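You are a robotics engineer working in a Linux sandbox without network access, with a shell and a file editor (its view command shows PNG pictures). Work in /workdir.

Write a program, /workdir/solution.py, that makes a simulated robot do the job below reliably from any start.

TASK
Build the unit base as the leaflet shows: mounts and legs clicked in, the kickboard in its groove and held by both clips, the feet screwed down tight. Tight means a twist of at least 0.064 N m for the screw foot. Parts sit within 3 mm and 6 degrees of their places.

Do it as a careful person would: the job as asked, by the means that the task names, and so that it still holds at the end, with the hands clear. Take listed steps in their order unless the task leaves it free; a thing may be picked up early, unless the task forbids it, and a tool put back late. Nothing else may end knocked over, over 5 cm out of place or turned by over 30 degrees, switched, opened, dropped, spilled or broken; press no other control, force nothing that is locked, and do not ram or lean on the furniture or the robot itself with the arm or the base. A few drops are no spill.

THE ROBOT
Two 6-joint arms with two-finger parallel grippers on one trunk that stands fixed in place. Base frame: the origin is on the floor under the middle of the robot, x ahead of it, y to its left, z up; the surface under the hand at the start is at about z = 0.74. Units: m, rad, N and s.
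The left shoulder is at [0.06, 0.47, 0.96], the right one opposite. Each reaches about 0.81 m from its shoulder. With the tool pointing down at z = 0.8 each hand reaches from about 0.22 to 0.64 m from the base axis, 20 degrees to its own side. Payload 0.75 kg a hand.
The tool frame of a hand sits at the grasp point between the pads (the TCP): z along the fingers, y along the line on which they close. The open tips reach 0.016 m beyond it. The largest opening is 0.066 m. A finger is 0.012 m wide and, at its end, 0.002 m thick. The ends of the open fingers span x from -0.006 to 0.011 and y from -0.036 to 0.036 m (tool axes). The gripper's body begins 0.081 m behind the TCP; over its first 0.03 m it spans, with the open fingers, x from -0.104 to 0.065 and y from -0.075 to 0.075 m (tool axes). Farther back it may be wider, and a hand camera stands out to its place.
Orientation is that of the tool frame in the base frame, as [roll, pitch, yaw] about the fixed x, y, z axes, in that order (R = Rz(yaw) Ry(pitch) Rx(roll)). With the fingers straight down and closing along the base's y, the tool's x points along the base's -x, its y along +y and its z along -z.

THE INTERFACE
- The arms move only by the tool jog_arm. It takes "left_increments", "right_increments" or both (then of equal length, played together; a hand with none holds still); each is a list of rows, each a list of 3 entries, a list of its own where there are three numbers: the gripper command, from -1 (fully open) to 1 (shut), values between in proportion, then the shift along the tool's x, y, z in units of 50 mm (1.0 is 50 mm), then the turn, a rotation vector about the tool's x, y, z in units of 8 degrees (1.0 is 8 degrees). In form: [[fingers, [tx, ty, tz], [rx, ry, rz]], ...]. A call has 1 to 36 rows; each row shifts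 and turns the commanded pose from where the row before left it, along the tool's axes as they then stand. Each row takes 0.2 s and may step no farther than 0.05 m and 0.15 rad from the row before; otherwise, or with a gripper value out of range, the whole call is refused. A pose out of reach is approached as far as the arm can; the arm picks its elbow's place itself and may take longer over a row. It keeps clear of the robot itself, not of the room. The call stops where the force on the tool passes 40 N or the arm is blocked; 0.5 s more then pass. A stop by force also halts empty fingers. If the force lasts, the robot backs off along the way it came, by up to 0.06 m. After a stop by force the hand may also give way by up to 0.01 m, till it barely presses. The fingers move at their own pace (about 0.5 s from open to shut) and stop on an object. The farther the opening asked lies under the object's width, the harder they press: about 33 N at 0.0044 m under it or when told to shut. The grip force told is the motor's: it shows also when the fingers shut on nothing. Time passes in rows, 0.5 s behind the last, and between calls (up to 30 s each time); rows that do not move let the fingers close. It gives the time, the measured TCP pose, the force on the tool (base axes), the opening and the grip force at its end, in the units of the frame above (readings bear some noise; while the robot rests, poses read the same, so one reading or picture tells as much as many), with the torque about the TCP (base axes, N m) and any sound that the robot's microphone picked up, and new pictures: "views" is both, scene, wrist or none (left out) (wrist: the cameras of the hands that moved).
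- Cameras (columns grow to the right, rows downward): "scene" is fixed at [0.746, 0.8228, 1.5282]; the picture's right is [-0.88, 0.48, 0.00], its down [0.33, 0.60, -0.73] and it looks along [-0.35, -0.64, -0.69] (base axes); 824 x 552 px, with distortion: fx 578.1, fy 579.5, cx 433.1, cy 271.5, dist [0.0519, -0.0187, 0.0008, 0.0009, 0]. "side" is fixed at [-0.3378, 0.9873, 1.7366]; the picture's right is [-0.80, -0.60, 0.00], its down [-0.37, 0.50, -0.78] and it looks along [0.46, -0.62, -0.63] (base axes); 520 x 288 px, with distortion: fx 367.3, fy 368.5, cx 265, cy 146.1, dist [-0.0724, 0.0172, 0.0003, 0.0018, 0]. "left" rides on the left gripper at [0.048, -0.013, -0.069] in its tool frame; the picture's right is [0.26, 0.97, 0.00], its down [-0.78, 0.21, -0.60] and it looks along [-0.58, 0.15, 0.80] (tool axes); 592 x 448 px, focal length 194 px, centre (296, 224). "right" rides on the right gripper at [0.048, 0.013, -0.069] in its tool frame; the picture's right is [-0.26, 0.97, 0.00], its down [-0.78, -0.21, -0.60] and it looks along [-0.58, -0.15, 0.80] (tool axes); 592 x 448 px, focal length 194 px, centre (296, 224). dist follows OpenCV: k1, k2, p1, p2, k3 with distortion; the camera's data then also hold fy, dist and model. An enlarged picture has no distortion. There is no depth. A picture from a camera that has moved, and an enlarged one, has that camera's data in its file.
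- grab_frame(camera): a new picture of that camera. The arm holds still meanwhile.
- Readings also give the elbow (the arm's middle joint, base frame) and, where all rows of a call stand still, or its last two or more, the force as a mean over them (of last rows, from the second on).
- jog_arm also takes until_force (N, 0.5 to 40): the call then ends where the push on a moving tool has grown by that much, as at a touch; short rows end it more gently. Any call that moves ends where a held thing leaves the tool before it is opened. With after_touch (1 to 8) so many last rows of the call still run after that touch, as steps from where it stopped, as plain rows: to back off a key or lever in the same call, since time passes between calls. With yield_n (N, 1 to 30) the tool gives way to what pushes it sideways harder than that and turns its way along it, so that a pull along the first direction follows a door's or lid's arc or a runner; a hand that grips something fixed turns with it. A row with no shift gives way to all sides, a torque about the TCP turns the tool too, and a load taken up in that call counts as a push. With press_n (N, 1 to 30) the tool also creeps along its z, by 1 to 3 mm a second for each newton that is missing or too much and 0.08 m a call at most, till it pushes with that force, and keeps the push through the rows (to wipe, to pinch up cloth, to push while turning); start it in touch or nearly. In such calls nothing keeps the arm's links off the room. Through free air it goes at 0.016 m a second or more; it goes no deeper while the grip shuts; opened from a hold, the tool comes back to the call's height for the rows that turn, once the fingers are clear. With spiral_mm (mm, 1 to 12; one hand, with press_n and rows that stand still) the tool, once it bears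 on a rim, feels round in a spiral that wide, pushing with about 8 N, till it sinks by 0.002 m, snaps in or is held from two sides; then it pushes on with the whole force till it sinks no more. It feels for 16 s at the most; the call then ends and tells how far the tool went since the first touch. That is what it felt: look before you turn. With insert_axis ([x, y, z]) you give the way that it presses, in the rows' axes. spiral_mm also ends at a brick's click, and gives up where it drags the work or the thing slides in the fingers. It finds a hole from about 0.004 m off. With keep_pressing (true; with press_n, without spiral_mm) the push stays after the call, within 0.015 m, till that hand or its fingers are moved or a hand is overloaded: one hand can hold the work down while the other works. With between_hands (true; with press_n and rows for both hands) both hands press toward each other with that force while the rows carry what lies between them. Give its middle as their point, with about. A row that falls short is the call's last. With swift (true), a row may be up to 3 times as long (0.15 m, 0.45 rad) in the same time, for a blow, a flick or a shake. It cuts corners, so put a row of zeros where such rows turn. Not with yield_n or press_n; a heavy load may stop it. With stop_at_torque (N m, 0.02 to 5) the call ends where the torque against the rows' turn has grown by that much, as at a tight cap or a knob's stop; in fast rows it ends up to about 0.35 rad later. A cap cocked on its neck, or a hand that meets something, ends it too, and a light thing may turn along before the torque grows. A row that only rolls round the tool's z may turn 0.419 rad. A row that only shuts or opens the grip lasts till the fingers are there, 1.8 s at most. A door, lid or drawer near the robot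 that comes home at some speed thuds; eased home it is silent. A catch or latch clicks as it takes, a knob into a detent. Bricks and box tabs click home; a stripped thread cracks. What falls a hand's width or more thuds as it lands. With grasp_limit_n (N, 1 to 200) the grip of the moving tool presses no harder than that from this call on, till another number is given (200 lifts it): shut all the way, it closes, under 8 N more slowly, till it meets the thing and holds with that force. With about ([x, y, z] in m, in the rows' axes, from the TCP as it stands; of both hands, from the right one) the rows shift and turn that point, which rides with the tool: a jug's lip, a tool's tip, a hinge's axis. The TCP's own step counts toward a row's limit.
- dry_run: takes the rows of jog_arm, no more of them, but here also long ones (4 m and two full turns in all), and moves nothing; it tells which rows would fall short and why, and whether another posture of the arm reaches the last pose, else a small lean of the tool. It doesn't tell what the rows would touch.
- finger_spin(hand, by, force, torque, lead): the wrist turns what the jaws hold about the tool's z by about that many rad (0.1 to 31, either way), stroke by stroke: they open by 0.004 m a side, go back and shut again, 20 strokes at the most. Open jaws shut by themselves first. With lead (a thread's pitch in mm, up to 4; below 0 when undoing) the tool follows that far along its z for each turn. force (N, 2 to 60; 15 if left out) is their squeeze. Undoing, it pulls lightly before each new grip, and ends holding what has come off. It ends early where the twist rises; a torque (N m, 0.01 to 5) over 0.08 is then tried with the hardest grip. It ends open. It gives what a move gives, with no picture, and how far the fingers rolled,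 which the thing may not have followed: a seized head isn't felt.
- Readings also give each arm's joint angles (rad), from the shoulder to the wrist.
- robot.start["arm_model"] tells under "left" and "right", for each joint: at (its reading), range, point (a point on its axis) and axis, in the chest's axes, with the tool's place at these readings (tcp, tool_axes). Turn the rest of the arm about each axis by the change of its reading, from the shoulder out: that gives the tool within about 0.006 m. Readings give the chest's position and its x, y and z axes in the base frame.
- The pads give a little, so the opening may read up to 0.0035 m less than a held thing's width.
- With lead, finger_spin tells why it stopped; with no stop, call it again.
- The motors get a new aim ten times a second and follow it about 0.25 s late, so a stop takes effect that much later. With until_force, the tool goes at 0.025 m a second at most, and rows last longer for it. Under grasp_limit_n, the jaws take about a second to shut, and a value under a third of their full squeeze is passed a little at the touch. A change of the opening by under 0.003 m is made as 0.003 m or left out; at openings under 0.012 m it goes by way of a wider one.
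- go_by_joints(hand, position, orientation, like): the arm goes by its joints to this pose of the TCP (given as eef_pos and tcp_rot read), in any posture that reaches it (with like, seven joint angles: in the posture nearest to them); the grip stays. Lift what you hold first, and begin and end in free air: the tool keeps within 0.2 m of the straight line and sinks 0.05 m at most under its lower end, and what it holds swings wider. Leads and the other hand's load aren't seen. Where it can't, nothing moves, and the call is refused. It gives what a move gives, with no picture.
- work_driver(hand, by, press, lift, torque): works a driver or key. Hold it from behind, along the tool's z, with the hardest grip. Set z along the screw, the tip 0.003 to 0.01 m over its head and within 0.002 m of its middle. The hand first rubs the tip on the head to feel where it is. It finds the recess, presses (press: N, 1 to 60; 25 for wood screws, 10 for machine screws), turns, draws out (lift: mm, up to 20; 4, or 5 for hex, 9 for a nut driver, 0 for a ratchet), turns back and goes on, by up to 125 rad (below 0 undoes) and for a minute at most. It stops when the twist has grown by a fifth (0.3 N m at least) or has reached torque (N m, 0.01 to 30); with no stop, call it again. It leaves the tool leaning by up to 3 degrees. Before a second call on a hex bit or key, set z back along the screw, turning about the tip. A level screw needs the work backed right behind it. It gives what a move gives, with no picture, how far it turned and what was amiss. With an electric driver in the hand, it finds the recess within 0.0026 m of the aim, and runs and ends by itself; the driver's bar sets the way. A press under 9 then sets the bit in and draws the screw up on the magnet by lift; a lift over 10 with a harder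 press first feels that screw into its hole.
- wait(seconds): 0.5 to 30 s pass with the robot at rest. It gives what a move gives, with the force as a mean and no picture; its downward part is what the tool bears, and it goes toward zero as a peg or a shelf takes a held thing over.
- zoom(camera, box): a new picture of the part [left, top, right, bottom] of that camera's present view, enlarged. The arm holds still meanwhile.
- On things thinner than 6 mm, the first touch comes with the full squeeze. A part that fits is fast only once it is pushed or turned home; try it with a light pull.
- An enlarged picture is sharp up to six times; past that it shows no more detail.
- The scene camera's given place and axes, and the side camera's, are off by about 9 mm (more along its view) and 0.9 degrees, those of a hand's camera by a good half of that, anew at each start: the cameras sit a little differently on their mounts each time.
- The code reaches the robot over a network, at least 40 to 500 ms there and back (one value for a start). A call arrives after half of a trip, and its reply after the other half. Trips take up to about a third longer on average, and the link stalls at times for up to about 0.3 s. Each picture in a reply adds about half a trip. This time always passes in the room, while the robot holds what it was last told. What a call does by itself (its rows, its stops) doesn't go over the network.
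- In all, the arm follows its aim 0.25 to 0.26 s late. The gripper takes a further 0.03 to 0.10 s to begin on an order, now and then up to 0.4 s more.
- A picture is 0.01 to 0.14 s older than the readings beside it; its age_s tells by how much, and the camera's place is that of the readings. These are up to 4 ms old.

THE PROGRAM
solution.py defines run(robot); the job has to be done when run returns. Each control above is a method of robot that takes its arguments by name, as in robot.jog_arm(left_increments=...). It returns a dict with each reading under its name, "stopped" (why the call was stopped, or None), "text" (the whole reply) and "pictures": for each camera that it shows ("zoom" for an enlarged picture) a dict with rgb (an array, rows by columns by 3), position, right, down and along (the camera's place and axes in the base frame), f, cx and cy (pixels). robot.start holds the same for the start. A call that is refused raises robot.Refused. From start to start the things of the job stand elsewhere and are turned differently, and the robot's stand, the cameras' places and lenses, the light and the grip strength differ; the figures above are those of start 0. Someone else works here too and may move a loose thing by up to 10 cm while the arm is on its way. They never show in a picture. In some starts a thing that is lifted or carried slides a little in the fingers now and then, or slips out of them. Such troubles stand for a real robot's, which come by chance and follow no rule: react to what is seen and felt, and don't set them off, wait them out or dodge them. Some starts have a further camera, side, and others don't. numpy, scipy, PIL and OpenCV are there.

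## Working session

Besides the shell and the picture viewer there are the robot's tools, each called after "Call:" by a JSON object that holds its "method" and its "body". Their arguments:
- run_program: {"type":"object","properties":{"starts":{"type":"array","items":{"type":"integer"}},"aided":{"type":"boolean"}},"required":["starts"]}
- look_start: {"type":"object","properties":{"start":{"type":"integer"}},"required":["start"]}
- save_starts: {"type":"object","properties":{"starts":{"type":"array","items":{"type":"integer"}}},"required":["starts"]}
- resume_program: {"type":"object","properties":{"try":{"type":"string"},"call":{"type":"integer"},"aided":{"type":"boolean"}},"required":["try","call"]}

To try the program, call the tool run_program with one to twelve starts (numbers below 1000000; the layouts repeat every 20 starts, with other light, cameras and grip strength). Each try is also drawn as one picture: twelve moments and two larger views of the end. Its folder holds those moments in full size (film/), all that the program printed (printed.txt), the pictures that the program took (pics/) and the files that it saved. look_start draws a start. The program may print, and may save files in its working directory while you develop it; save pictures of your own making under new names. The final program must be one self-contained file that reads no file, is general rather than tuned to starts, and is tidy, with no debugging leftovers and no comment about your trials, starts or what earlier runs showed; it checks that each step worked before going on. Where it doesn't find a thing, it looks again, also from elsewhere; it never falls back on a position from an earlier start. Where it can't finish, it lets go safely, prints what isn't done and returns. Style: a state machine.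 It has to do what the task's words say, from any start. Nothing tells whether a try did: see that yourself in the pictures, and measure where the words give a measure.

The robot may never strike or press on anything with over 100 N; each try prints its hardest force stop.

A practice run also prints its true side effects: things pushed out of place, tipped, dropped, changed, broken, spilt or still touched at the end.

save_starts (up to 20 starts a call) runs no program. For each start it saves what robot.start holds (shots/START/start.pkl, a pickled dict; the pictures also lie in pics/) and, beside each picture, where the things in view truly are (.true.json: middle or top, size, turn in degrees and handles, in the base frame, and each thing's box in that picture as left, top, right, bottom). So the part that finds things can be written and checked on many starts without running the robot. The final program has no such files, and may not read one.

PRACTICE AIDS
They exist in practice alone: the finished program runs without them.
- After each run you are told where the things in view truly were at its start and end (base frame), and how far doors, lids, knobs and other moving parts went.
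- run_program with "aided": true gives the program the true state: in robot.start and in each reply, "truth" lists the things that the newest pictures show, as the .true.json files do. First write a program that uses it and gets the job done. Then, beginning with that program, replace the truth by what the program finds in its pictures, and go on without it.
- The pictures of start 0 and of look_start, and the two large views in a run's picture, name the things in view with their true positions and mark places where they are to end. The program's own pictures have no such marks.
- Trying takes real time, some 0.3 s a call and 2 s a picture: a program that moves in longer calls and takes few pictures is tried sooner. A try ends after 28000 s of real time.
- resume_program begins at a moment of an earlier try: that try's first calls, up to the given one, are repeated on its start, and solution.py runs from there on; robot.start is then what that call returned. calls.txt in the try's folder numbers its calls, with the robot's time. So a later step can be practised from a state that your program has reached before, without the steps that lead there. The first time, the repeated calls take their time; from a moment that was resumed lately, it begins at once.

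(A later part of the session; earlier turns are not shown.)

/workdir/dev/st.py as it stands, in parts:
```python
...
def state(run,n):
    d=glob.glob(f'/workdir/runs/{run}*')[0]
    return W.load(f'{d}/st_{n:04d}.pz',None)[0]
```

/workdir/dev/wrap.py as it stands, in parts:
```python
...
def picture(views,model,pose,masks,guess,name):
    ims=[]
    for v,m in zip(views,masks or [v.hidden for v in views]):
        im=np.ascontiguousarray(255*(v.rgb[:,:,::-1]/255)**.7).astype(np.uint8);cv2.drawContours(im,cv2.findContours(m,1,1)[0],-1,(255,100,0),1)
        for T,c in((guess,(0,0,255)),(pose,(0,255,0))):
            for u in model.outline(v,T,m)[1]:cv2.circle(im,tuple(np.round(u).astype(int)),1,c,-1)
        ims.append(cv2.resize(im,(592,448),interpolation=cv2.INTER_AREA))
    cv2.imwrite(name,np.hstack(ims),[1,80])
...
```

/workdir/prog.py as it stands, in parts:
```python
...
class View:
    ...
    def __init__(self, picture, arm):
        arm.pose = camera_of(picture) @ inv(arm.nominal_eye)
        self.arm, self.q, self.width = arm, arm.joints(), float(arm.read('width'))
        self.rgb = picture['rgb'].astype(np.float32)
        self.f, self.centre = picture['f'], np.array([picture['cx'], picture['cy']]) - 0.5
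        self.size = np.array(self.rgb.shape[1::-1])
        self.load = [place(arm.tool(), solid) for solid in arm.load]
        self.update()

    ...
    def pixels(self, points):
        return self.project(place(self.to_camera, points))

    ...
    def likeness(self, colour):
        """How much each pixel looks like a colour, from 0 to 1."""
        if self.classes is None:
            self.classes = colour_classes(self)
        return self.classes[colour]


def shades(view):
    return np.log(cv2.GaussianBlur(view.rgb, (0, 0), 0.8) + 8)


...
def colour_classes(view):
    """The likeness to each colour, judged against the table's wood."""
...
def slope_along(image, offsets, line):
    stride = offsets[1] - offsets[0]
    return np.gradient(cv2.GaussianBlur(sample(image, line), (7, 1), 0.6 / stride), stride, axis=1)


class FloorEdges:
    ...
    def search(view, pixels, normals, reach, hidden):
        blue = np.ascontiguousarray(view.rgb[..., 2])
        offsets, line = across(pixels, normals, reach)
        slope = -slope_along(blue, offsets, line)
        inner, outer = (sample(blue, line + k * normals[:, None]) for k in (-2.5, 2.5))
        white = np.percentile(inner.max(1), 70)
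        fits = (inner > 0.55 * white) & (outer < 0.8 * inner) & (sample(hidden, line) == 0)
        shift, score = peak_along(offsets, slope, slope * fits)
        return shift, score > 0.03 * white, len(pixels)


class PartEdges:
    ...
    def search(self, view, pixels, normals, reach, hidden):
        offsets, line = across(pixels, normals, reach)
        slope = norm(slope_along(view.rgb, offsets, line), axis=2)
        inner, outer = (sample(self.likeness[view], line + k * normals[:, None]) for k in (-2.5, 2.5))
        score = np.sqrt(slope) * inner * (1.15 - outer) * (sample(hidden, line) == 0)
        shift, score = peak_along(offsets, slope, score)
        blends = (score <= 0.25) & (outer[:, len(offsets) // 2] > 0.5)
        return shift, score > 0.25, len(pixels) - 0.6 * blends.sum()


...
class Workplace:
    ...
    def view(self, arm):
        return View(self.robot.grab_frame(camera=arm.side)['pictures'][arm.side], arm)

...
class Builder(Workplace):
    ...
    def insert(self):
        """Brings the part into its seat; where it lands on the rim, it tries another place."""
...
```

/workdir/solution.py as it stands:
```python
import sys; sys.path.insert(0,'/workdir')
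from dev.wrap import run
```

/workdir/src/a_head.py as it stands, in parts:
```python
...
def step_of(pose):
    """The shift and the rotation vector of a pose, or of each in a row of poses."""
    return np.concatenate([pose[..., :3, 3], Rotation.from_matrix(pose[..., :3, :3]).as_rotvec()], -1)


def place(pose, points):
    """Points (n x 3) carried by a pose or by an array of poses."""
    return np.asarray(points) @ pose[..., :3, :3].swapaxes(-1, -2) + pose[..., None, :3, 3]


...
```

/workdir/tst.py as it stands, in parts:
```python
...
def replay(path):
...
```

```bash
cd /workdir && cat dev/wrap.py dev/sum.sh dev/lg.sh dev/pic.py dev/ed.py dev/st.py dev/mem.py tst.py build.py; ls runs/031_start108 | head -20; ls runs/031_start108 | wc -l
```

```text
"""Development wrapper: logs, debug pictures, state pickles for resuming."""
import sys,os,json,pickle,time,io,traceback
os.environ['OMP_NUM_THREADS']='1'
sys.path.insert(0,'/workdir')
import importlib.util
import prog
from prog import *
np.set_printoptions(precision=2,suppress=True,linewidth=200)
LOG=None
def log(*a):
    print(*a,file=LOG,flush=True)
class Proxy:
    def __init__(s,r,n=0): s.r=r;s.n=n;s.start=r.start;s.Refused=r.Refused;s.t=r.start.get('time_s',0)
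    def __getattr__(s,k):
        if k.startswith('__'): raise AttributeError(k)
        f=getattr(s.r,k)
        def g(**kw):
            try: out=f(**kw)
            except s.Refused as e:
                s.n+=1;log('   REFUSED',k,str(e)[:200]);raise
            s.n+=1;s.t=out.get('time_s',s.t)
            ex=[l for l in out['text'].splitlines() if l.startswith('heard')]
            if ex or out.get('stopped'): log('   *',s.n,ex,out.get('stopped'))
            return out
        return g
class P(pickle.Pickler):
    def persistent_id(s,o): return 'robot' if isinstance(o,Proxy) else o.name if isinstance(o,Kind) else None
def dump(b,state,px):
    fv=b.first_views;b.first_views=fv[:1]
    for v in fv[:1]+[a.sight for a in b.arms if a.sight]: v.classes=None
    f=io.BytesIO();P(f).dump((b,state.__name__));b.first_views=fv
    import zlib
    open(f'st_{px.n:04d}.pz','wb').write(zlib.compress(f.getvalue(),1))
def load(path,px):
    import zlib
    class U(pickle.Unpickler):
        def persistent_load(s,o): return px if o=='robot' else [k for k in KINDS if k.name==o][0]
    b,name=U(io.BytesIO(zlib.decompress(open(path,'rb').read()))).load()
    for t in b.seats+b.parts+([b.move.part] if b.move else []): t.kind=[k for k in KINDS if k.name==t.kind.name][0]
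    for a in b.arms:
        if not hasattr(a,'pose'): a.pose=a._read_pose()
    if b.move and not hasattr(b.move,'landings'): b.move.landings=[]
    if b.move and not hasattr(b.move,'drift'): b.move.drift=0.0
    return b,name
def picture(views,model,pose,masks,guess,name):
    ims=[]
    for v,m in zip(views,masks or [v.hidden for v in views]):
        im=np.ascontiguousarray(255*(v.rgb[:,:,::-1]/255)**.7).astype(np.uint8);cv2.drawContours(im,cv2.findContours(m,1,1)[0],-1,(255,100,0),1)
        for T,c in((guess,(0,0,255)),(pose,(0,255,0))):
            for u in model.outline(v,T,m)[1]:cv2.circle(im,tuple(np.round(u).astype(int)),1,c,-1)
        ims.append(cv2.resize(im,(592,448),interpolation=cv2.INTER_AREA))
    cv2.imwrite(name,np.hstack(ims),[1,80])
def instrument(px,cur):
    fe=prog.fit_edges;k=[0]
    def fit_edges(model,views,guess,spread,reaches,masks=None,axes=np.eye(4)):
        f=fe(model,views,guess,spread,reaches,masks,axes)
        if cur[0] not in('survey','calibrate','make_ready') and not(cur[0]=='find_floor' and reaches[0]>30):
            k[0]+=1;n=getattr(getattr(model,'kind',None),'name','floor');name=f'f{px.n:04d}_{k[0]%100:02d}_{cur[0]}_{n}.jpg'
            pv=at(*model.pivot);d=step_of(inv(guess@pv)@f.pose@pv)
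            log('   fit',name[:-4],f.matched,'%.2f'%f.share,'d',(d[:3]*1e3).round(1),np.degrees(d[3:]).round(1))
            picture(views,model,f.pose,masks,guess,name)
            vs=[dict(rgb=cv2.imencode('.png',v.rgb.astype(np.uint8))[1],q=v.q,width=v.width,f=v.f,centre=v.centre,size=v.size,load=v.load,arm={k:getattr(v.arm,k) for k in('side','offsets','stand','eye','wood','white','shoulder')}) for v in views]
            pickle.dump((n,vs,guess,spread,reaches,masks and [np.packbits(m>0) for m in masks],axes,(getattr(model,'above',0),n!='floor' and model.kind.pieces)),open(name[:-4]+'.pk','wb'))
        return f
    prog.fit_edges=fit_edges
    def wrap(name,text):
        f=getattr(Arm,name)
        def g(s,*a,**kw):
            n=px.n;r=f(s,*a,**kw);log('   '+name,text(s,r,*a,**kw),'calls',px.n-n);return r
        setattr(Arm,name,g)
    wrap('reach',lambda s,r,tool,tolerance,tries=3,point=PAD:f'{s.miss(tool,point)*1e3}')
    wrap('settle',lambda s,r,tool,point,tol:f'{s.miss(tool,point)*1e3} trim {s.trim*1e3}')
    wrap('push',lambda s,r,f:f'{np.array(f)} p {spot(s.tool(),PAD)*1e3} F {s.read("ft_force")}')
    wrap('set_jaws',lambda s,r,o,limit=200:f'{o:.4f} -> {s.read("width")} {s.read("finger_force")}')
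    h=Builder.height;lastn=[0]
    def height(s):
        r=h(s);m=s.move
        if lastn[0]==px.n: return r
        lastn[0]=px.n;log('   height %.1f'%(r*1e3),'xy',(spot(inv(m.seat.local if m.seat else m.goal)@inv(s.floor)@m.arm.tool()@m.held)[:2]*1e3).round(1),'F',m.arm.read('ft_force'));return r
    Builder.height=height
def run(robot):
    global LOG
    LOG=open('log.txt','w');cur=['']
    cfg=json.load(open('/workdir/dev/cfg.json'))
    if robot.start.get('time_s',0)>0:
        px=Proxy(robot,cfg['call']);b,name=load(f"/workdir/runs/{cfg['try']}/st_{cfg['call']:04d}.pz",px);state=getattr(b,cfg.get('state') or name);b.troubles=0
    else:
        px=Proxy(robot);b=Builder(px);state=b.make_ready
    instrument(px,cur);prog.print=lambda *a:log('!!' if not str(a[0]).startswith(' ') else '',*a)
    if cfg.get('exp'):
        import dev.exp;cur[0]='exp';return getattr(dev.exp,cfg['exp'])(b,px,log)
    t0=time.time();c0=time.process_time();last=-1;n=0
    while state:
        cur[0]=state.__name__;m=b.move;info=''
        if m and cur[0] in('examine','pick','carry'):
            lean=lambda T:np.degrees(np.arccos(np.clip(-T[2,2],-1,1)))
            info='%s %s at %s tilt %d lean %d/%d w %.3f -> %s'%(m.arm.side,m.part.kind.name,(spot(m.part.pose)*1e3).round(0),np.degrees(tilt_of(m.part.pose)),lean(m.part.pose@inv(m.held)),lean(m.goal@inv(m.held)),m.width,('seat' if m.seat else 'station tilt %d'%np.degrees(tilt_of(m.goal)))+str((spot(m.goal)*1e3).round(0)))
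        log(f'[{px.n} t{px.t:.0f} r{time.time()-t0:.0f} c{time.process_time()-c0:.0f}]',cur[0],info)
        if px.n!=last and b.table is not None and cur[0] in('choose','pick','carry','insert','slot_in','recover'): dump(b,state,px);last=px.n
        if cfg.get('until') and eval(cfg['until'],dict(b=b,px=px,name=cur[0],n=n,done=sum(s.done for s in b.seats))): break
        try: state=b.step(state)
        except Exception:
            log(traceback.format_exc());print(traceback.format_exc()[-600:]);break
        if cur[0]=='survey':
            for p in b.parts: log('   part',p.kind.name,(spot(p.pose,p.kind.middle)*1e3).round(0),int(np.degrees(tilt_of(p.pose))))
            log('   missing',[k.name for k in b.missing()])
        if cur[0] in('find_floor','calibrate') and b.floor is not None: log('   floor',(spot(b.floor)*1e3).round(1),np.degrees(yaw_of(b.floor)).round(1))
        n+=1
    s=f'done {sum(s.done for s in b.seats)}/15 troubles {b.troubles} calls {px.n} t {px.t:.0f} real {time.time()-t0:.0f} cpu {time.process_time()-c0:.0f}'
    log(s);print(s)
#!/bin/bash
# summary of a batch: troubles, landings per run
for d in /workdir/runs/$1*; do echo "== $(basename $d) $(tail -1 $d/log.txt | cut -c1-90)"; awk '/^\[/{n=substr($1,2)+0} /^!!|Traceback|Error|REFUSED|missing \[./{print "  ",n,$0}' $d/log.txt | sed 's/  */ /g' | cut -c1-140; done
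#!/bin/bash
# compact log: lg.sh RUN [from-call] [to-call]
f=$(ls -d /workdir/runs/$1*|head -1)/log.txt
awk -v a=${2:-0} -v b=${3:-99999} '/^\[/{n=substr($1,2)+0} n>=a&&n<=b' $f | grep -v "^   part\|set_jaws\|\] choose\|push \[0. 0. 0.\]" | sed 's/trim \[.*\] calls/calls/; s/  */ /g; s/\[ /[/g' | cut -c1-150
import sys,glob,cv2,numpy as np
d=glob.glob(f'/workdir/runs/{sys.argv[1]}*')[0]
a=[]
for n in sys.argv[2:]:
    im=cv2.imread(sorted(glob.glob(f'{d}/f{n}*.jpg'))[0])
    a+=[cv2.resize(im[:,k:k+592],(444,336),interpolation=cv2.INTER_AREA) for k in range(0,im.shape[1],592)]
c=min(len(a),3) if len(a)!=4 else 2
a+=[a[0]*0]*(-len(a)%c)
cv2.imwrite('/workdir/v/a.png',np.vstack([np.hstack(a[k:k+c]) for k in range(0,len(a),c)]))
def sub(f,a,b,n=1):
    f=F.get(f,f);s=open(f).read();assert s.count(a)>=1,(f,a);open(f,'w').write(s.replace(a,b) if n==0 else s.replace(a,b,n))
def between(f,a,b,new):
    f=F.get(f,f);s=open(f).read();i=s.index(a);j=s.index(b,i) if b else len(s);open(f,'w').write(s[:i]+new+s[j:])
import glob
F={p.split('/')[-1][0]:p for p in glob.glob('/workdir/src/*.py')};F['w']='/workdir/dev/wrap.py'
import sys; sys.path.insert(0,'/workdir')
from tst import *
import dev.wrap as W,glob
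def state(run,n):
    d=glob.glob(f'/workdir/runs/{run}*')[0]
    return W.load(f'{d}/st_{n:04d}.pz',None)[0]
import sys; sys.path.insert(0,'/workdir')
from tst import *
import resource,tracemalloc
def m(t): print(t,'peak MB',resource.getrusage(0).ru_maxrss//1024,'cpu %.0f'%time.process_time())
b,vs,_=survey(106);m('load')
for a in b.arms:learn_colours(a,[v for v in vs if v.arm is a and v.seen is not None],b.floor)
V=vs[-20:];F=carve(V,b.floor);m('carve')
b.table=find_table(F);G=np.maximum(bare_ground(),find_leaflet(F,b.table));H=find_holders(vs,b.table);m('holders')
b.parts=find_parts(V,F,b.table&(G<0.8),Space(G,H+[place(b.floor,FLOOR_BLOCK)]).heights,[],[s.kind for s in b.seats]);m('parts %d'%len(b.parts))
b.ground=G
b.close_up=lambda *a:None;b.visit=lambda *a:[]
b.close_views(b.arms[0],MOUNT,b.parts[0].pose,b.parts[0]);m('close')
from prog import *
import pickle,time,lay
np.set_printoptions(precision=2,suppress=True,linewidth=170)
class R:pass
def start(s):
    r=R();r.start=pickle.load(open(f'/workdir/shots/{s}/start.pkl','rb'));return r
def draw(v,model,T,im=None,col=(0,255,0),hidden=None):
    if im is None:
        im=np.ascontiguousarray(255*(v.rgb[:,:,::-1]/255)**.8).astype(np.uint8);cv2.drawContours(im,cv2.findContours(v.hidden if hidden is None else hidden,1,1)[0],-1,(255,100,0),1)
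    if model is not None:
        for u in model.outline(v,T,v.hidden if hidden is None else hidden)[1]:cv2.circle(im,tuple(np.round(u).astype(int)),1,col,-1)
    return im
def survey(n):
    import glob
    p=sorted(glob.glob(f'/workdir/runs/*_start{n}/survey.pkl'))[-1][:-11];s=int(p.split('start')[-1]);d=pickle.load(open(p+'/survey.pkl','rb'))
    b=Builder(start(s%20));b.floor=d['floor'];arms={a.side:a for a in b.arms}
    for n,a in arms.items():a.__dict__.update(d['arms'][n])
    vs=[]
    for e in d['views']:
        v=View.__new__(View);v.__dict__.update(e);v.rgb=e['rgb'].astype(np.float32);v.arm=arms[e['side']];v.size=np.array(v.rgb.shape[1::-1]);v.update();vs.append(v)
    return b,vs,s
KN={'leg mount':MOUNT,'unit leg':LEG,'kickboard':KICKBOARD,'kickboard clip':CLIP,'screw foot':FOOT}
ALL=[0,101,102,106,109,110,111,112,113,114,118,119]
def true_parts(s,floor=None):
    T=lay.truth(s%20);f=[t for t in T if t['name']=='unit floor'][0];out=[]
    F=at(*f['centre'][:2],FLOOR_TOP)@rz(np.radians(f['yaw']));C=np.eye(4) if floor is None else floor@inv(F)
    for t in T:
        k=KN.get(t['name'])
        if k is None: continue
        P=at(*t['centre'])@rz(np.radians(t['yaw']))
        if k is LEG and t['tilt']>45:P=P@ry(-np.pi/2)
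        if k is CLIP:P=P@at(y=0.0073)
        if k is KICKBOARD:P=P@at(y=-0.004)
        out.append((k,C@P@at(*-k.middle),t['tilt']))
    return out
def replay(path):
    n,vs,guess,spread,reaches,masks,axes,above=pickle.load(open(path,'rb'));views=[]
    for e in vs:
        a=Arm.__new__(Arm);a.__dict__.update(e['arm']);v=View.__new__(View);v.__dict__.update(e);v.arm=a;v.rgb=cv2.imdecode(e['rgb'],1).astype(np.float32);v.update();views.append(v)
    masks=masks and [np.unpackbits(m)[:v.size.prod()].reshape(v.size[::-1]) for m,v in zip(masks,views)]
    above,pieces=above if isinstance(above,tuple) else (above,None)
    k=n!='floor' and [k for k in KINDS if k.name==n][0]
    model=FLOOR_EDGES if n=='floor' else PartEdges(replace(k,pieces=pieces) if pieces else k,above)
    return model,views,guess,spread,reaches,masks,axes
import glob,sys
src=''.join(open(f).read() for f in sorted(glob.glob('/workdir/src/*.py')))
open('/workdir/prog.py','w').write(src)
if 'final' in sys.argv: open('/workdir/solution.py','w').write(src)
calls.txt
f0019_01_find_floor_floor.jpg
f0019_01_find_floor_floor.pk
f0022_02_find_floor_floor.jpg
f0022_02_find_floor_floor.pk
f0171_03_examine_mount.jpg
f0171_03_examine_mount.pk
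f0177_04_pick_mount.jpg
f0177_04_pick_mount.pk
f0188_05_carry_mount.jpg
f0188_05_carry_mount.pk
f0189_06_carry_floor.jpg
f0189_06_carry_floor.pk
f0207_07_check_floor.jpg
f0207_07_check_floor.pk
f0207_08_check_mount.jpg
f0207_08_check_mount.pk
f0217_09_examine_mount.jpg
f0217_09_examine_mount.pk
f0223_10_pick_mount.jpg
398
```

```bash
cd /workdir && export OMP_NUM_THREADS=1 && python3 - <<'E'
from dev.ed import *
sub('e',"self.rgb = picture['rgb'].astype(np.float32)","self.rgb = picture['rgb']")
sub('e',"""        if self.classes is None:
            self.classes = colour_classes(self)
        return self.classes[colour]""","""        if self.classes is None:
            self.classes = {name: np.uint8(255 * image + 0.5)
                            for name, image in colour_classes(self).items()}
        return self.classes[colour] / np.float32(255)""")
sub('e',"np.log(cv2.GaussianBlur(view.rgb, (0, 0), 0.8) + 8)","np.log(cv2.GaussianBlur(np.float32(view.rgb), (0, 0), 0.8) + 8)")
sub('e',"blue = np.ascontiguousarray(view.rgb[..., 2])","blue = np.float32(view.rgb[..., 2])",0)
sub('e',"slope_along(view.rgb, offsets, line)","slope_along(np.float32(view.rgb), offsets, line)")
sub('tst.py',"v.rgb=e['rgb'].astype(np.float32)","v.rgb=e['rgb'].astype(np.uint8)")
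sub('tst.py',"cv2.imdecode(e['rgb'],1).astype(np.float32)","cv2.imdecode(e['rgb'],1)")
E
python3 build.py && python3 dev/mem.py; dev/lg.sh 031_start108 900 1180 | head -150
```

```text
load peak MB 187 cpu 1
carve peak MB 371 cpu 11
holders peak MB 371 cpu 13
parts 15 peak MB 470 cpu 47
[916 t1740 r2276 c187] find_floor 
 fit f0920_04_find_floor_floor 104 0.71 d [-0.4 0.6 0.8] [0.1 -0. 1.2]
 fit f0920_05_find_floor_floor 0 0.00 d [0. 0. 0.] [0. 0. 0.]
 fit f0923_06_find_floor_floor 110 0.99 d [-1.5 1.7 0.7] [-0.1 -0.1 1.1]
 floor [326.7 149.8 758. ] -90.0
[923 t1752 r2286 c188] examine left clip at [223. 392. 741.] tilt 0 lean 20/20 w 0.041 -> seat[100. -68. 56.]
 fit f0931_07_examine_clip 409 0.99 d [0.4 -0.2 -0.7] [-0.5 -0.5 -0. ]
[931 t1771 r2299 c189] pick left clip at [223. 393. 740.] tilt 0 lean 29/29 w 0.041 -> seat[100. -68. 56.]
 fit f0936_08_pick_clip 205 1.00 d [-0. -0.2 0. ] [0.5 -0.2 -0.1]
 settle [-0.06 0.04 0.12] calls 2
[942 t1791 r2314 c190] carry left clip at [223. 393. 740.] tilt 0 lean 29/29 w 0.041 -> seat[100. -68. 56.]
 fit f0946_09_carry_clip 194 0.99 d [0. 0.2 -0.1] [0.6 0.3 0.8]
 fit f0947_10_carry_floor 42 0.55 d [0.6 -0. 0. ] [-0. -0. 0.1]
 fit f0947_11_carry_floor 43 0.57 d [0.7 0.4 0. ] [-0. -0. 0.2]
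 fit f0948_12_carry_leg 126 1.00 d [0.8 0.4 -0.5] [0. 0. -0.]
[948 t1803 r2330 c190] insert 
 settle [0.26 0.14 0.09] calls 2
 height 30.2 xy [0.6 0.2] F [-0.7 0.6 5.4]
 height 30.1 xy [0.7 0.4] F [-3.2 0.3 15.6]
 push [-0. -0. -9.] p [255.59 49.33 847.89] F [2.4 -2.7 1.4] calls 1
 height 20.9 xy [-0.6 -1.3] F [2.4 -2.7 1.4]
 push [-0. -0. -9.] p [255.78 49.14 846.1 ] F [0.9 -2.2 8.6] calls 1
 height 19.1 xy [-0.4 -1.1] F [0.9 -2.2 8.6]
 push [-0. -0. -9.] p [255.98 48.84 844.55] F [1. -1.9 9. ] calls 1
 height 17.6 xy [-0.1 -0.8] F [1. -1.9 9. ]
 push [-0. -0. -9.] p [256.25 48.71 843.88] F [1.4 -1.3 9.7] calls 1
 height 16.9 xy [-0. -0.6] F [1.4 -1.3 9.7]
[957 t1819 r2355 c190] carry left clip at [223. 393. 740.] tilt 0 lean 29/29 w 0.041 -> seat[100. -68. 56.]
 fit f0961_13_carry_clip 198 0.99 d [-0.4 0.5 -0.9] [-1.7 -2.7 -1. ]
 fit f0962_14_carry_floor 0 0.00 d [-0. 0. 0.] [0. 0. 0.]
 fit f0962_15_carry_floor 0 0.00 d [-0. 0. 0.] [0. 0. 0.]
 fit f0963_16_carry_leg 0 0.00 d [-0. 0. -0.] [0. 0. 0.]
!! carry: the seat of the clip is not where it was
[963 t1823 r2367 c191] recover 
[966 t1835 r2383 c191] find_floor 
 fit f0969_17_find_floor_floor 25 0.28 d [-0. -6.8 -3.5] [-0.3 -0.8 1.5]
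 fit f0969_18_find_floor_floor 17 0.10 d [29.4 26.8 -6.9] [-15.2 12.2 -12.1]
 fit f0972_19_find_floor_floor 50 0.53 d [6.1 -1.4 -11.4] [0.4 -1.3 0.8]
 fit f0972_20_find_floor_floor 100 0.90 d [8.8 -16.4 1.6] [-0.1 0.1 -1.9]
 floor [319.1 115.2 758. ] -88.3
[972 t1850 r2403 c192] carry left clip at [223. 393. 740.] tilt 0 lean 31/31 w 0.041 -> station tilt 0[111. 208. -18.]
 fit f0977_21_carry_clip 199 0.99 d [-0.1 -0. -0.2] [0.9 -1.2 -0.3]
 fit f0978_22_carry_floor 59 1.00 d [-0.7 -0.2 -0.1] [-0. -0. -0.1]
[978 t1866 r2423 c192] set_down 
 settle [0.82 -0.24 -0.33] calls 6
 height -0.7 xy [1.3 -0. ] F [-7. 6.6 3.5]
[985 t1880 r2441 c192] release 
[989 t1886 r2447 c193] drag_floor 
 fit f0995_23_drag_floor_leg 98 0.99 d [-0.3 0.2 -0.5] [-0. 0.1 0.2]
 settle [0.71 -0.49 -0.28] calls 3
 reach [-4.57 -8.4 -0.19] calls 3
 reach [-1.71 1.15 -0.06] calls 1
 reach [-0.62 2.82 -0.22] calls 1
[1010 t1924 r2491 c193] find_floor 
 fit f1014_24_find_floor_floor 98 1.00 d [2.8 2.8 0.4] [-0.3 -0.1 1.7]
 floor [332.3 140.3 758. ] -86.8
[1014 t1931 r2498 c194] examine left clip at [226. 528. 741.] tilt 0 lean 30/30 w 0.041 -> seat[100. -68. 57.]
 fit f1023_25_examine_clip 421 0.99 d [0.3 0.2 -1.2] [0.1 -0.5 -0.1]
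[1023 t1951 r2515 c195] pick left clip at [226. 528. 740.] tilt 0 lean 30/30 w 0.041 -> seat[100. -68. 57.]
 fit f1029_26_pick_clip 198 1.00 d [0.1 0. -0. ] [0.6 -0.1 -0.1]
 settle [-0.68 -0.03 -0.94] calls 4
[1037 t1976 r2536 c195] carry left clip at [226. 528. 740.] tilt 0 lean 30/30 w 0.041 -> seat[100. -68. 57.]
 fit f1041_27_carry_clip 186 0.98 d [0. -0.4 -0.2] [-0.2 -0.7 5.8]
 fit f1042_28_carry_floor 40 0.89 d [0.3 -0. 0. ] [-0. -0. 0.1]
 fit f1043_29_carry_leg 130 1.00 d [0.1 -0.2 -0.4] [0. -0. 0.]
[1043 t1987 r2550 c196] insert 
 settle [0.62 0.45 -0.78] calls 6
 height 29.2 xy [-0.1 -0.5] F [0.4 0.1 2.3]
 height 22.1 xy [0.3 -0.7] F [0.8 -1.4 2.5]
 height 18.9 xy [0.3 -0. ] F [-3.2 4.4 10.6]
 push [-0. -0. -9.] p [269.99 35.92 845.9 ] F [0.2 3.8 12.7] calls 1
 height 18.6 xy [0.1 -0.2] F [0.2 3.8 12.7]
[1054 t2010 r2572 c196] carry left clip at [226. 528. 740.] tilt 0 lean 30/30 w 0.041 -> seat[100. -68. 57.]
 fit f1058_30_carry_clip 192 0.99 d [-0. 0.6 0.1] [-5.1 0.4 1.3]
 fit f1059_31_carry_floor 38 1.00 d [-0.1 -0. -0. ] [0. 0. -0.]
 fit f1060_32_carry_leg 127 1.00 d [0.1 -0.1 -0.5] [0.1 0. 0. ]
[1060 t2014 r2579 c197] insert 
 settle [-0.03 -0.54 0.67] calls 4
 height 30.6 xy [0.2 0.5] F [-0.3 -0.2 6.7]
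 height 22.4 xy [-0. -0.] F [0.6 -0.2 4.7]
 height 21.4 xy [0.3 0.4] F [-2.1 5.8 11.6]
 push [-0. -0. -9.] p [269.45 36.24 847.87] F [0.6 -0.8 9.4] calls 1
 height 20.9 xy [-0.1 0.1] F [0.6 -0.8 9.4]
[1069 t2032 r2597 c197] carry left clip at [226. 528. 740.] tilt 0 lean 36/35 w 0.041 -> seat[100. -68. 57.]
 fit f1073_33_carry_clip 194 0.98 d [0. 0.6 0.3] [-7.4 0.9 2.6]
 fit f1074_34_carry_floor 43 0.98 d [-0.1 0. -0. ] [0. 0. -0.]
 fit f1075_35_carry_leg 113 1.00 d [0. 0. -0.5] [-0. -0. -0.]
[1075 t2036 r2604 c197] insert 
 settle [0.59 -0.74 -1.82] calls 6
 height 27.9 xy [-0.5 -0. ] F [-0.3 1.4 2. ]
 height 22.0 xy [0.6 0.1] F [-0.1 -0.2 2.6]
 height 20.4 xy [0.5 0.3] F [-0.8 1.9 9. ]
 push [-0. -0. -9.] p [268.92 36.3 845.69] F [0.9 -0.8 8.6] calls 1
 height 19.1 xy [0. -0.1] F [0.9 -0.8 8.6]
[1086 t2059 r2628 c197] carry left clip at [226. 528. 740.] tilt 0 lean 43/42 w 0.041 -> seat[100. -68. 57.]
 fit f1090_36_carry_clip 195 0.98 d [-0. 0.6 -0. ] [-4.9 0.3 1.6]
 fit f1091_37_carry_floor 95 0.93 d [-0.5 -0.7 -0.4] [-0. -0. -0.2]
 fit f1092_38_carry_leg 88 1.00 d [-0.2 0. -0.3] [-0. -0. 0.]
[1092 t2064 r2636 c198] insert 
 settle [-0.69 -0.78 0.57] calls 6
 height 31.7 xy [0.7 2.4] F [-2.6 4.8 10.1]
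 push [-0. -0. -9.] p [267.4 37.58 848.83] F [0.6 1. 5. ] calls 1
 height 22.5 xy [-0.6 -0.1] F [0.6 1. 5. ]
 push [-0. -0. -9.] p [267.61 37.37 848.62] F [-0.6 -0.8 10.3] calls 1
 height 22.3 xy [-0.3 0.1] F [-0.6 -0.8 10.3]
[1102 t2084 r2660 c198] carry left clip at [226. 528. 740.] tilt 0 lean 48/47 w 0.041 -> seat[100. -68. 57.]
 fit f1106_39_carry_clip 193 0.99 d [-0. 0.8 0.5] [-8.4 0.7 2. ]
 fit f1107_40_carry_floor 122 1.00 d [-0.2 -0.4 -0.3] [0. -0.1 -0.2]
 fit f1108_41_carry_leg 65 1.00 d [-0.1 0.2 -0.3] [0. 0. -0.]
[1108 t2088 r2668 c199] insert 
 settle [-0.08 -0.19 -2.23] calls 4
 height 40.2 xy [1.4 1.7] F [0.3 -0.7 2.4]
[1114 t2102 r2681 c199] carry left clip at [226. 528. 740.] tilt 0 lean 56/56 w 0.041 -> seat[100. -68. 57.]
 fit f1118_42_carry_clip 192 0.98 d [-0. -0. -0.] [0.1 -0.3 0.2]
 fit f1119_43_carry_floor 110 1.00 d [0.2 -0.7 -0.6] [-0. -0.1 -0. ]
 fit f1120_44_carry_leg 25 1.00 d [-0.3 0.5 -0. ] [0. 0. 0.]
!! carry: the seat of the clip is not where it was
[1120 t2106 r2689 c199] recover 
[1122 t2117 r2699 c200] find_floor 
 fit f1125_45_find_floor_floor 113 0.99 d [-0.9 -0.1 1.2] [1. 0.1 0.1]
 floor [330.3 141.6 758. ] -86.9
[1125 t2125 r2708 c200] carry left clip at [226. 528. 740.] tilt 0 lean 56/56 w 0.041 -> station tilt 0[-392. -83. -18.]
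 fit f1130_46_carry_clip 193 1.00 d [-0. -0.1 -0. ] [0.2 0.1 0.3]
 fit f1131_47_carry_floor 0 0.00 d [0. 0. 0.] [0. 0. 0.]
[1131 t2140 r2724 c200] set_down 
 * 1133 [] stopped in row 3 (left hand): the force on the tool passed its limit at 61 N (the readings are from after the stop); the commanded pose is 
!! set_down: left arm: stopped in row 3 (left hand): the force on the tool passed its limit at 61 N (the readings are from after the stop); the comman
[1133 t2144 r2728 c200] recover 
 * 1134 [] stopped in row 3 (left hand): the force on the tool passed its limit at 52 N (the readings are from after the stop); the commanded pose is 
!! recover: left arm: stopped in row 3 (left hand): the force on the tool passed its limit at 52 N (the readings are from after the stop); the command
[1134 t2146 r2730 c201] recover 
 * 1135 [] stopped in row 3 (left hand): the force on the tool passed its limit at 50 N (the readings are from after the stop); the commanded pose is 
!! recover: left arm: stopped in row 3 (left hand): the force on the tool passed its limit at 50 N (the readings are from after the stop); the command
[1135 t2147 r2732 c201] recover 
 * 1136 [] stopped in row 3 (left hand): the force on the tool passed its limit at 52 N (the readings are from after the stop); the commanded pose is 
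!! recover: left arm: stopped in row 3 (left hand): the force on the tool passed its limit at 52 N (the readings are from after the stop); the command
[1136 t2148 r2734 c201] recover 
 * 1137 [] stopped in row 3 (left hand): the force on the tool passed its limit at 50 N (the readings are from after the stop); the commanded pose is 
!! recover: left arm: stopped in row 3 (left hand): the force on the tool passed its limit at 50 N (the readings are from after the stop); the command
[1137 t2150 r2736 c201] recover 
done 9/15 troubles 8 calls 1137 t 2150 real 2736 cpu 201Traceback (most recent call last):
  File "/workdir/dev/mem.py", line 12, in <module>
    b.close_views(b.arms[0],MOUNT,b.parts[0].pose,b.parts[0]);m('close')
    ~~~~~~~~~~~~~^^^^^^^^^^^^^^^^^^^^^^^^^^^^^^^^^^^^^^^^^^^^
  File "/workdir/prog.py", line 1544, in close_views
    postures, eyes, shown = self.outlooks(
                            ~~~~~~~~~~~~~^
        arm, [arm.facing(middle, *draw[3:]) @ at(*-draw[:3]) for draw in draws], targets)
        ^^^^^^^^^^^^^^^^^^^^^^^^^^^^^^^^^^^^^^^^^^^^^^^^^^^^^^^^^^^^^^^^^^^^^^^^^^^^^^^^^
  File "/workdir/prog.py", line 1493, in outlooks
    raise Trouble('no place to look from')
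prog.Trouble: no place to look from
```

```bash
cd /workdir && dev/lg.sh 031_start108 660 916 | head -120
```

```text
[665 t1273 r1845 c169] insert 
 settle [0.22 0.25 -0.59] calls 4
 height 16.7 xy [0.8 -0.1] F [-0.1 3. 8.4]
 height 8.7 xy [1. -0.] F [0.9 -0.3 3. ]
 height 0.9 xy [0.8 0. ] F [2.3 -0.3 3.1]
[672 t1288 r1860 c170] press 
 push [-0. -0. -12.] p [291.95 216.05 830.81] F [1. -1. 12.2] calls 1
 push [-0. -0. -17.] p [291.93 216.35 830.47] F [1.2 -0.8 16.7] calls 1
 push [-0. -0. -22.] p [291.86 216.43 830.37] F [0. -0.9 19.4] calls 1
 * 676 ['heard: snap'] None
 push [-0. -0. -26.] p [291.72 216.57 829.44] F [0.8 -1.4 21.9] calls 1
[676 t1294 r1869 c170] release 
[680 t1300 r1874 c170] check 
 fit f0686_74_check_floor 233 1.00 d [-0.2 -0.5 -0.1] [-0. -0.1 0.1]
 fit f0686_75_check_leg 128 1.00 d [0.1 0.3 -0.2] [0.1 -0. -1.3]
[686 t1308 r1884 c172] examine right leg at [556. -112. 759.] tilt 90 lean 22/19 w 0.036 -> station tilt 90[484. 2. -1.]
 fit f0696_76_examine_leg 348 0.90 d [0.5 -0.6 0.8] [-0.1 0.1 -5.7]
 fit f0696_77_examine_leg 293 0.76 d [-0.4 -0.6 -0.8] [0.1 0.1 11.3]
[696 t1333 r1904 c174] pick right leg at [557. -112. 758.] tilt 89 lean 24/19 w 0.036 -> station tilt 90[195. -0. -0.]
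 fit f0702_78_pick_leg 186 0.95 d [-0. 0. -0.6] [0. -0. -0.]
 settle [0.11 -1.83 -1.64] calls 6
[712 t1365 r1927 c174] carry right leg at [557. -112. 758.] tilt 89 lean 24/19 w 0.036 -> station tilt 90[195. -0. -0.]
 fit f0717_79_carry_leg 159 0.90 d [0.4 -0. -0.8] [0.3 0. -0. ]
 fit f0718_80_carry_floor 31 1.00 d [-1.4 -0.1 0.1] [-0. -0. -0.1]
[718 t1374 r1936 c175] set_down 
 settle [-0.28 0.63 0.27] calls 3
 height 0.3 xy [-0.5 0.1] F [-3.2 -6.9 3.4]
[722 t1382 r1943 c175] release 
[726 t1388 r1949 c176] examine right leg at [353. -78. 758.] tilt 90 lean 30/60 w 0.032 -> station tilt 0[90. 10. -0.]
 fit f0736_81_examine_leg 368 0.87 d [0.6 0.9 -0.6] [-0.3 -0.4 -16.5]
 fit f0736_82_examine_leg 313 0.74 d [-1.1 0.6 0.6] [0.4 -0.5 2.7]
[736 t1407 r1964 c178] pick right leg at [353. -77. 758.] tilt 89 lean 30/60 w 0.032 -> station tilt 0[90. 10. 0.]
 fit f0742_83_pick_leg 179 0.97 d [0.3 -0.3 0.2] [0.4 0.3 0.1]
 settle [-0.32 -0.78 0.45] calls 5
[751 t1441 r1988 c179] carry right leg at [353. -77. 758.] tilt 90 lean 30/60 w 0.032 -> station tilt 0[90. 10. 0.]
 fit f0756_84_carry_leg 137 0.89 d [0.2 1.2 -0.3] [-2.8 2.9 1. ]
 fit f0757_85_carry_floor 130 1.00 d [0.9 0.2 -0.7] [-0.1 -0.1 0.1]
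[757 t1454 r2003 c179] set_down 
 settle [-0.14 -0.61 0.29] calls 5
 height 0.8 xy [-0.4 -1.7] F [-5.5 -5.9 3.9]
[763 t1466 r2016 c179] release 
[767 t1472 r2021 c179] examine left leg at [366. 28. 757.] tilt 0 lean 9/10 w 0.032 -> seat[100. 90. 4.]
 fit f0777_86_examine_leg 303 0.96 d [0.1 0.2 -0.1] [0.2 -0.1 3.8]
 fit f0777_87_examine_leg 244 0.78 d [-0.2 0.4 0.1] [-0.2 -0.1 1. ]
[777 t1496 r2040 c180] pick left leg at [366. 28. 757.] tilt 0 lean 9/10 w 0.032 -> seat[100. 90. 4.]
 fit f0783_88_pick_leg 146 1.00 d [-0.4 -0.4 0. ] [-0. 0. 0.1]
 settle [-0.01 -0.65 -0.82] calls 4
[791 t1524 r2063 c181] carry left leg at [366. 28. 757.] tilt 0 lean 10/10 w 0.032 -> seat[100. 90. 4.]
 fit f0796_89_carry_leg 107 0.99 d [-1.9 1.8 2.4] [0.1 0.1 -0.2]
 fit f0797_90_carry_floor 80 1.00 d [0. 0. 0.] [0. 0. -0.2]
 fit f0798_91_carry_mount 185 0.99 d [0.4 0.2 -0. ] [0.1 0.3 -0. ]
[798 t1531 r2074 c181] insert 
 settle [-0.25 2.02 -1.3 ] calls 6
 height 15.7 xy [1.6 0.1] F [4.4 -4.2 6.8]
 height 9.4 xy [1.9 0.2] F [1.2 0.2 3.3]
 height 2.1 xy [1.8 0.2] F [2.1 -1.2 2.2]
[807 t1550 r2095 c181] press 
 push [-0. -0. -12.] p [443.07 15.54 828.55] F [-2.4 2.2 9.9] calls 1
 push [-0. -0. -17.] p [442.93 15.55 828.23] F [-1. 0. 16.] calls 1
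 * 810 ['heard: snap'] None
 push [-0. -0. -22.] p [443.18 15.44 827.13] F [-2.2 2.7 19.4] calls 1
[810 t1554 r2102 c181] release 
[814 t1560 r2109 c182] check 
 fit f0820_92_check_floor 74 1.00 d [-0.2 -0.3 -0.4] [-0. -0. 0.1]
 fit f0820_93_check_leg 103 1.00 d [0.3 0.4 -0.6] [0.1 0. 0.1]
[820 t1566 r2116 c183] examine left kickboard at [376. 340. 745.] tilt 0 lean 0/0 w 0.016 -> seat[-0. -112. -5.]
 fit f0829_94_examine_kickboard 488 0.89 d [-0.1 0. -0.4] [-0.1 0.1 0. ]
[829 t1587 r2132 c183] pick left kickboard at [377. 341. 745.] tilt 0 lean 0/0 w 0.016 -> seat[-0. -112. -5.]
 fit f0834_95_pick_kickboard 107 0.96 d [0.3 0.2 -0.1] [0.2 0. 0.1]
 settle [-0.85 -0.05 -0.81] calls 2
[840 t1606 r2148 c184] carry left kickboard at [376. 340. 744.] tilt 0 lean 0/0 w 0.016 -> seat[-0. -112. -5.]
 fit f0845_96_carry_kickboard 98 0.99 d [-0.7 0.1 0.6] [-0.5 0.4 0. ]
 fit f0846_97_carry_floor 32 1.00 d [-0. -0.8 -0.2] [-0. -0. 0.1]
[846 t1617 r2162 c184] slot_in 
 settle [-0.46 0.06 0.27] calls 3
 height -0.9 xy [1.3 -0.5] F [-4.1 6.6 1.6]
[853 t1636 r2182 c184] press 
 push [-0. -0. -8.] p [243.99 117.21 818.77] F [0.4 -0.9 6.4] calls 1
 push [-0. -0. -10.] p [243.93 117.24 818.76] F [2.3 -2.4 12.1] calls 1
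[855 t1638 r2186 c184] release 
[859 t1644 r2192 c185] check 
 fit f0866_98_check_floor 262 0.95 d [0.1 0.4 -0.3] [0.1 -0. -0. ]
 fit f0866_99_check_kickboard 418 0.92 d [2.4 0.5 -0.8] [0. -0.1 -0.3]
[866 t1658 r2203 c185] regrip 
 fit f0871_00_regrip_kickboard 122 0.92 d [0.2 -0.5 -0.2] [-0.7 0.1 0.1]
 settle [-0.34 0.08 -0.45] calls 5
 reach [-0.18 -0.74 -0.21] calls 5
[884 t1690 r2230 c186] press 
 push [-0. -0. -8.] p [243.63 120.61 819.4 ] F [1.6 -4.1 7.4] calls 1
 push [-0. -0. -10.] p [243.62 120.6 819.25] F [2.4 -4. 12. ] calls 1
[886 t1693 r2234 c186] release 
[890 t1699 r2240 c186] check 
 fit f0898_01_check_floor 274 0.90 d [-0. 0.4 -0.3] [0. 0. 0.]
 fit f0898_02_check_kickboard 313 0.95 d [-1.6 0.2 -1.1] [0.1 0. 0. ]
[898 t1710 r2250 c187] drag_floor 
 fit f0904_03_drag_floor_leg 98 1.00 d [-0.3 -0.3 -0.4] [-0. -0. -0.1]
 settle [0.75 0.34 -1.72] calls 2
 reach [1.99 -1.91 0. ] calls 1
 reach [2.12 -1.93 0.13] calls 1
 reach [2.23 -1.94 0.16] calls 1
[916 t1740 r2276 c187] find_floor 
 fit f0920_04_find_floor_floor 104 0.71 d [-0.4 0.6 0.8] [0.1 -0. 1.2]
 fit f0920_05_find_floor_floor 0 0.00 d [0. 0. 0.] [0. 0. 0.]
 fit f0923_06_find_floor_floor 110 0.99 d [-1.5 1.7 0.7] [-0.1 -0.1 1.1]
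 floor [326.7 149.8 758. ] -90.0
```

```bash
cd /workdir && python3 dev/pic.py 031_start108 0946_09 0948_12 1041_27 1043_29 1058_30 1060_32 0898_02; ls runs/031_start108 | grep -v "^f[0-9]\|^st_"; cat runs/031_start108/printed.txt | tail -30
```

```text
calls.txt
film
film.png
log.txt
pics
printed.txt
solution.py
done 9/15 troubles 8 calls 1137 t 2150 real 2736 cpu 201
```

View /workdir/v/a.png

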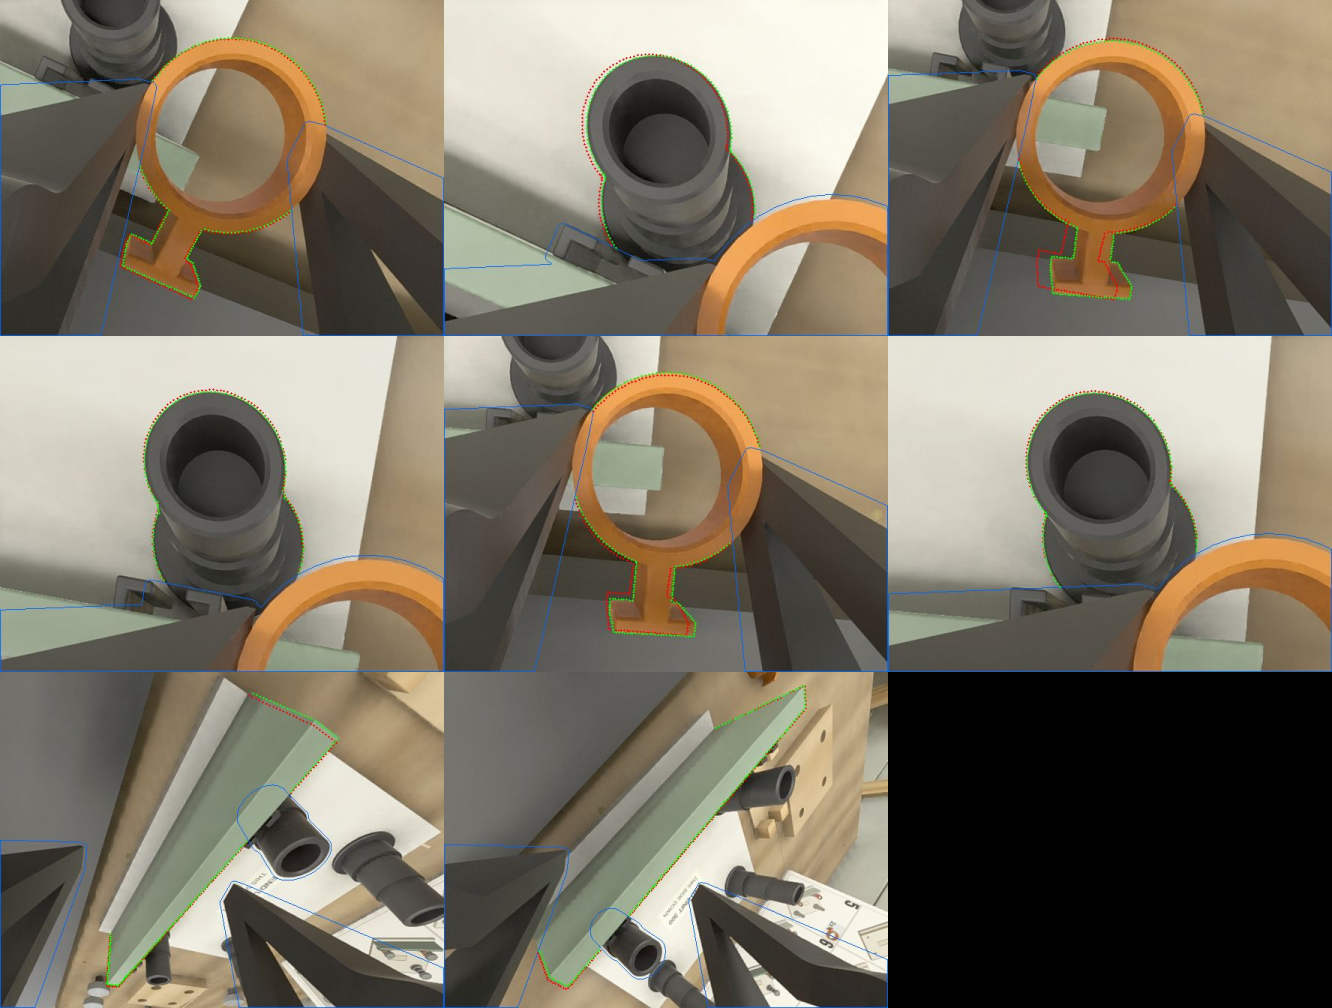

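```bash
cd /workdir && export OMP_NUM_THREADS=1 && ls runs/031_start108/st_* | tail -22 | xargs -n1 basename | tr '\n' ' ' && cat > dev/rail.py <<'E'
import sys; sys.path.insert(0,'/workdir')
from dev.st import *
run=sys.argv[1];ims=[]
for a in sys.argv[2:]:
    f=glob.glob(f'/workdir/runs/{run}*/f{a}*.pk')[0];n=int(a[:4])
    b=state(run,n);m,vs,*_=replay(f);v=vs[0]
    s=[s for s in b.seats if s.kind is KICKBOARD][0];K=b.floor@s.seen
    print(a,'seen',(step_of(inv(s.local)@s.seen)*1e3).round(1))
    im=np.ascontiguousarray(255*(v.rgb[:,:,::-1]/255)**.5).astype(np.uint8);im=cv2.resize(im,None,fx=2,fy=2)
    def poly(P,c): cv2.polylines(im,[np.round(v.pixels(P)*2*16+8).astype(np.int32)],True,c,1,cv2.LINE_AA,4)
    for x in(-100,100):
        R=np.array([(-13,8),(-13,16),(-4.25,16),(-4.25,13),(-10,13),(-10,8),(10,8),(10,13),(4.25,13),(4.25,16),(13,16),(13,8)])+(x,0)
        poly(place(K,np.c_[R,np.full(12,82)]/1000),(0,0,255))
    poly(place(K,np.array([(-150,-8,88),(150,-8,88),(150,8,88),(-150,8,88)])/1000),(255,0,0))
    c=b.floor@b.move.goal@at(z=0.0205)
    poly(place(c,np.array([(-3,-20,0),(-3,-32,0),(-8.7,-32,0),(-8.7,-35,0),(8.7,-35,0),(8.7,-32,0),(3,-32,0),(3,-20,0)])/1000),(0,255,0))
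    u=np.round(v.pixels(place(c,[(0,-0.025,0)]))[0]*2).astype(int)
    im=cv2.copyMakeBorder(im,400,400,400,400,0);ims.append(im[u[1]+400-250:u[1]+400+150,u[0]+400-250:u[0]+400+250])
ims+=[ims[0]*0]*(-len(ims)%2)
cv2.imwrite('/workdir/v/a.png',np.vstack([np.hstack(ims[k:k+2]) for k in range(0,len(ims),2)]))
E
python3 dev/rail.py 031_start108 0948_12 1043_29 1060_32 1075_35
```

```text
st_0972.pz st_0989.pz st_1014.pz st_1023.pz st_1037.pz st_1043.pz st_1054.pz st_1060.pz st_1069.pz st_1075.pz st_1086.pz st_1092.pz st_1102.pz st_1108.pz st_1114.pz st_1120.pz st_1125.pz st_1133.pz st_1134.pz st_1135.pz st_1136.pz st_1137.pz 0948_12 seen [-1.6  0.2 -1.1  1.2  0.4  0. ]
1043_29 seen [-1.6  0.2 -1.1  1.2  0.4  0. ]
1060_32 seen [-1.6  0.2 -1.1  1.2  0.4  0. ]
1075_35 seen [-1.6  0.2 -1.1  1.2  0.4  0. ]
```

View /workdir/v/a.png

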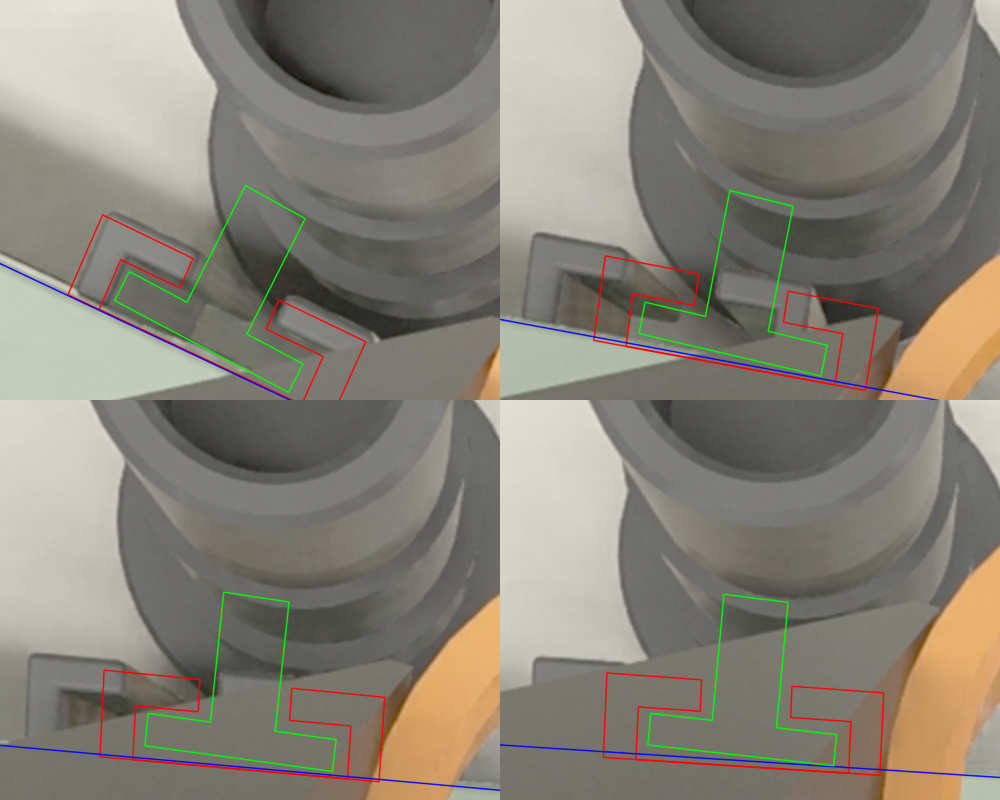

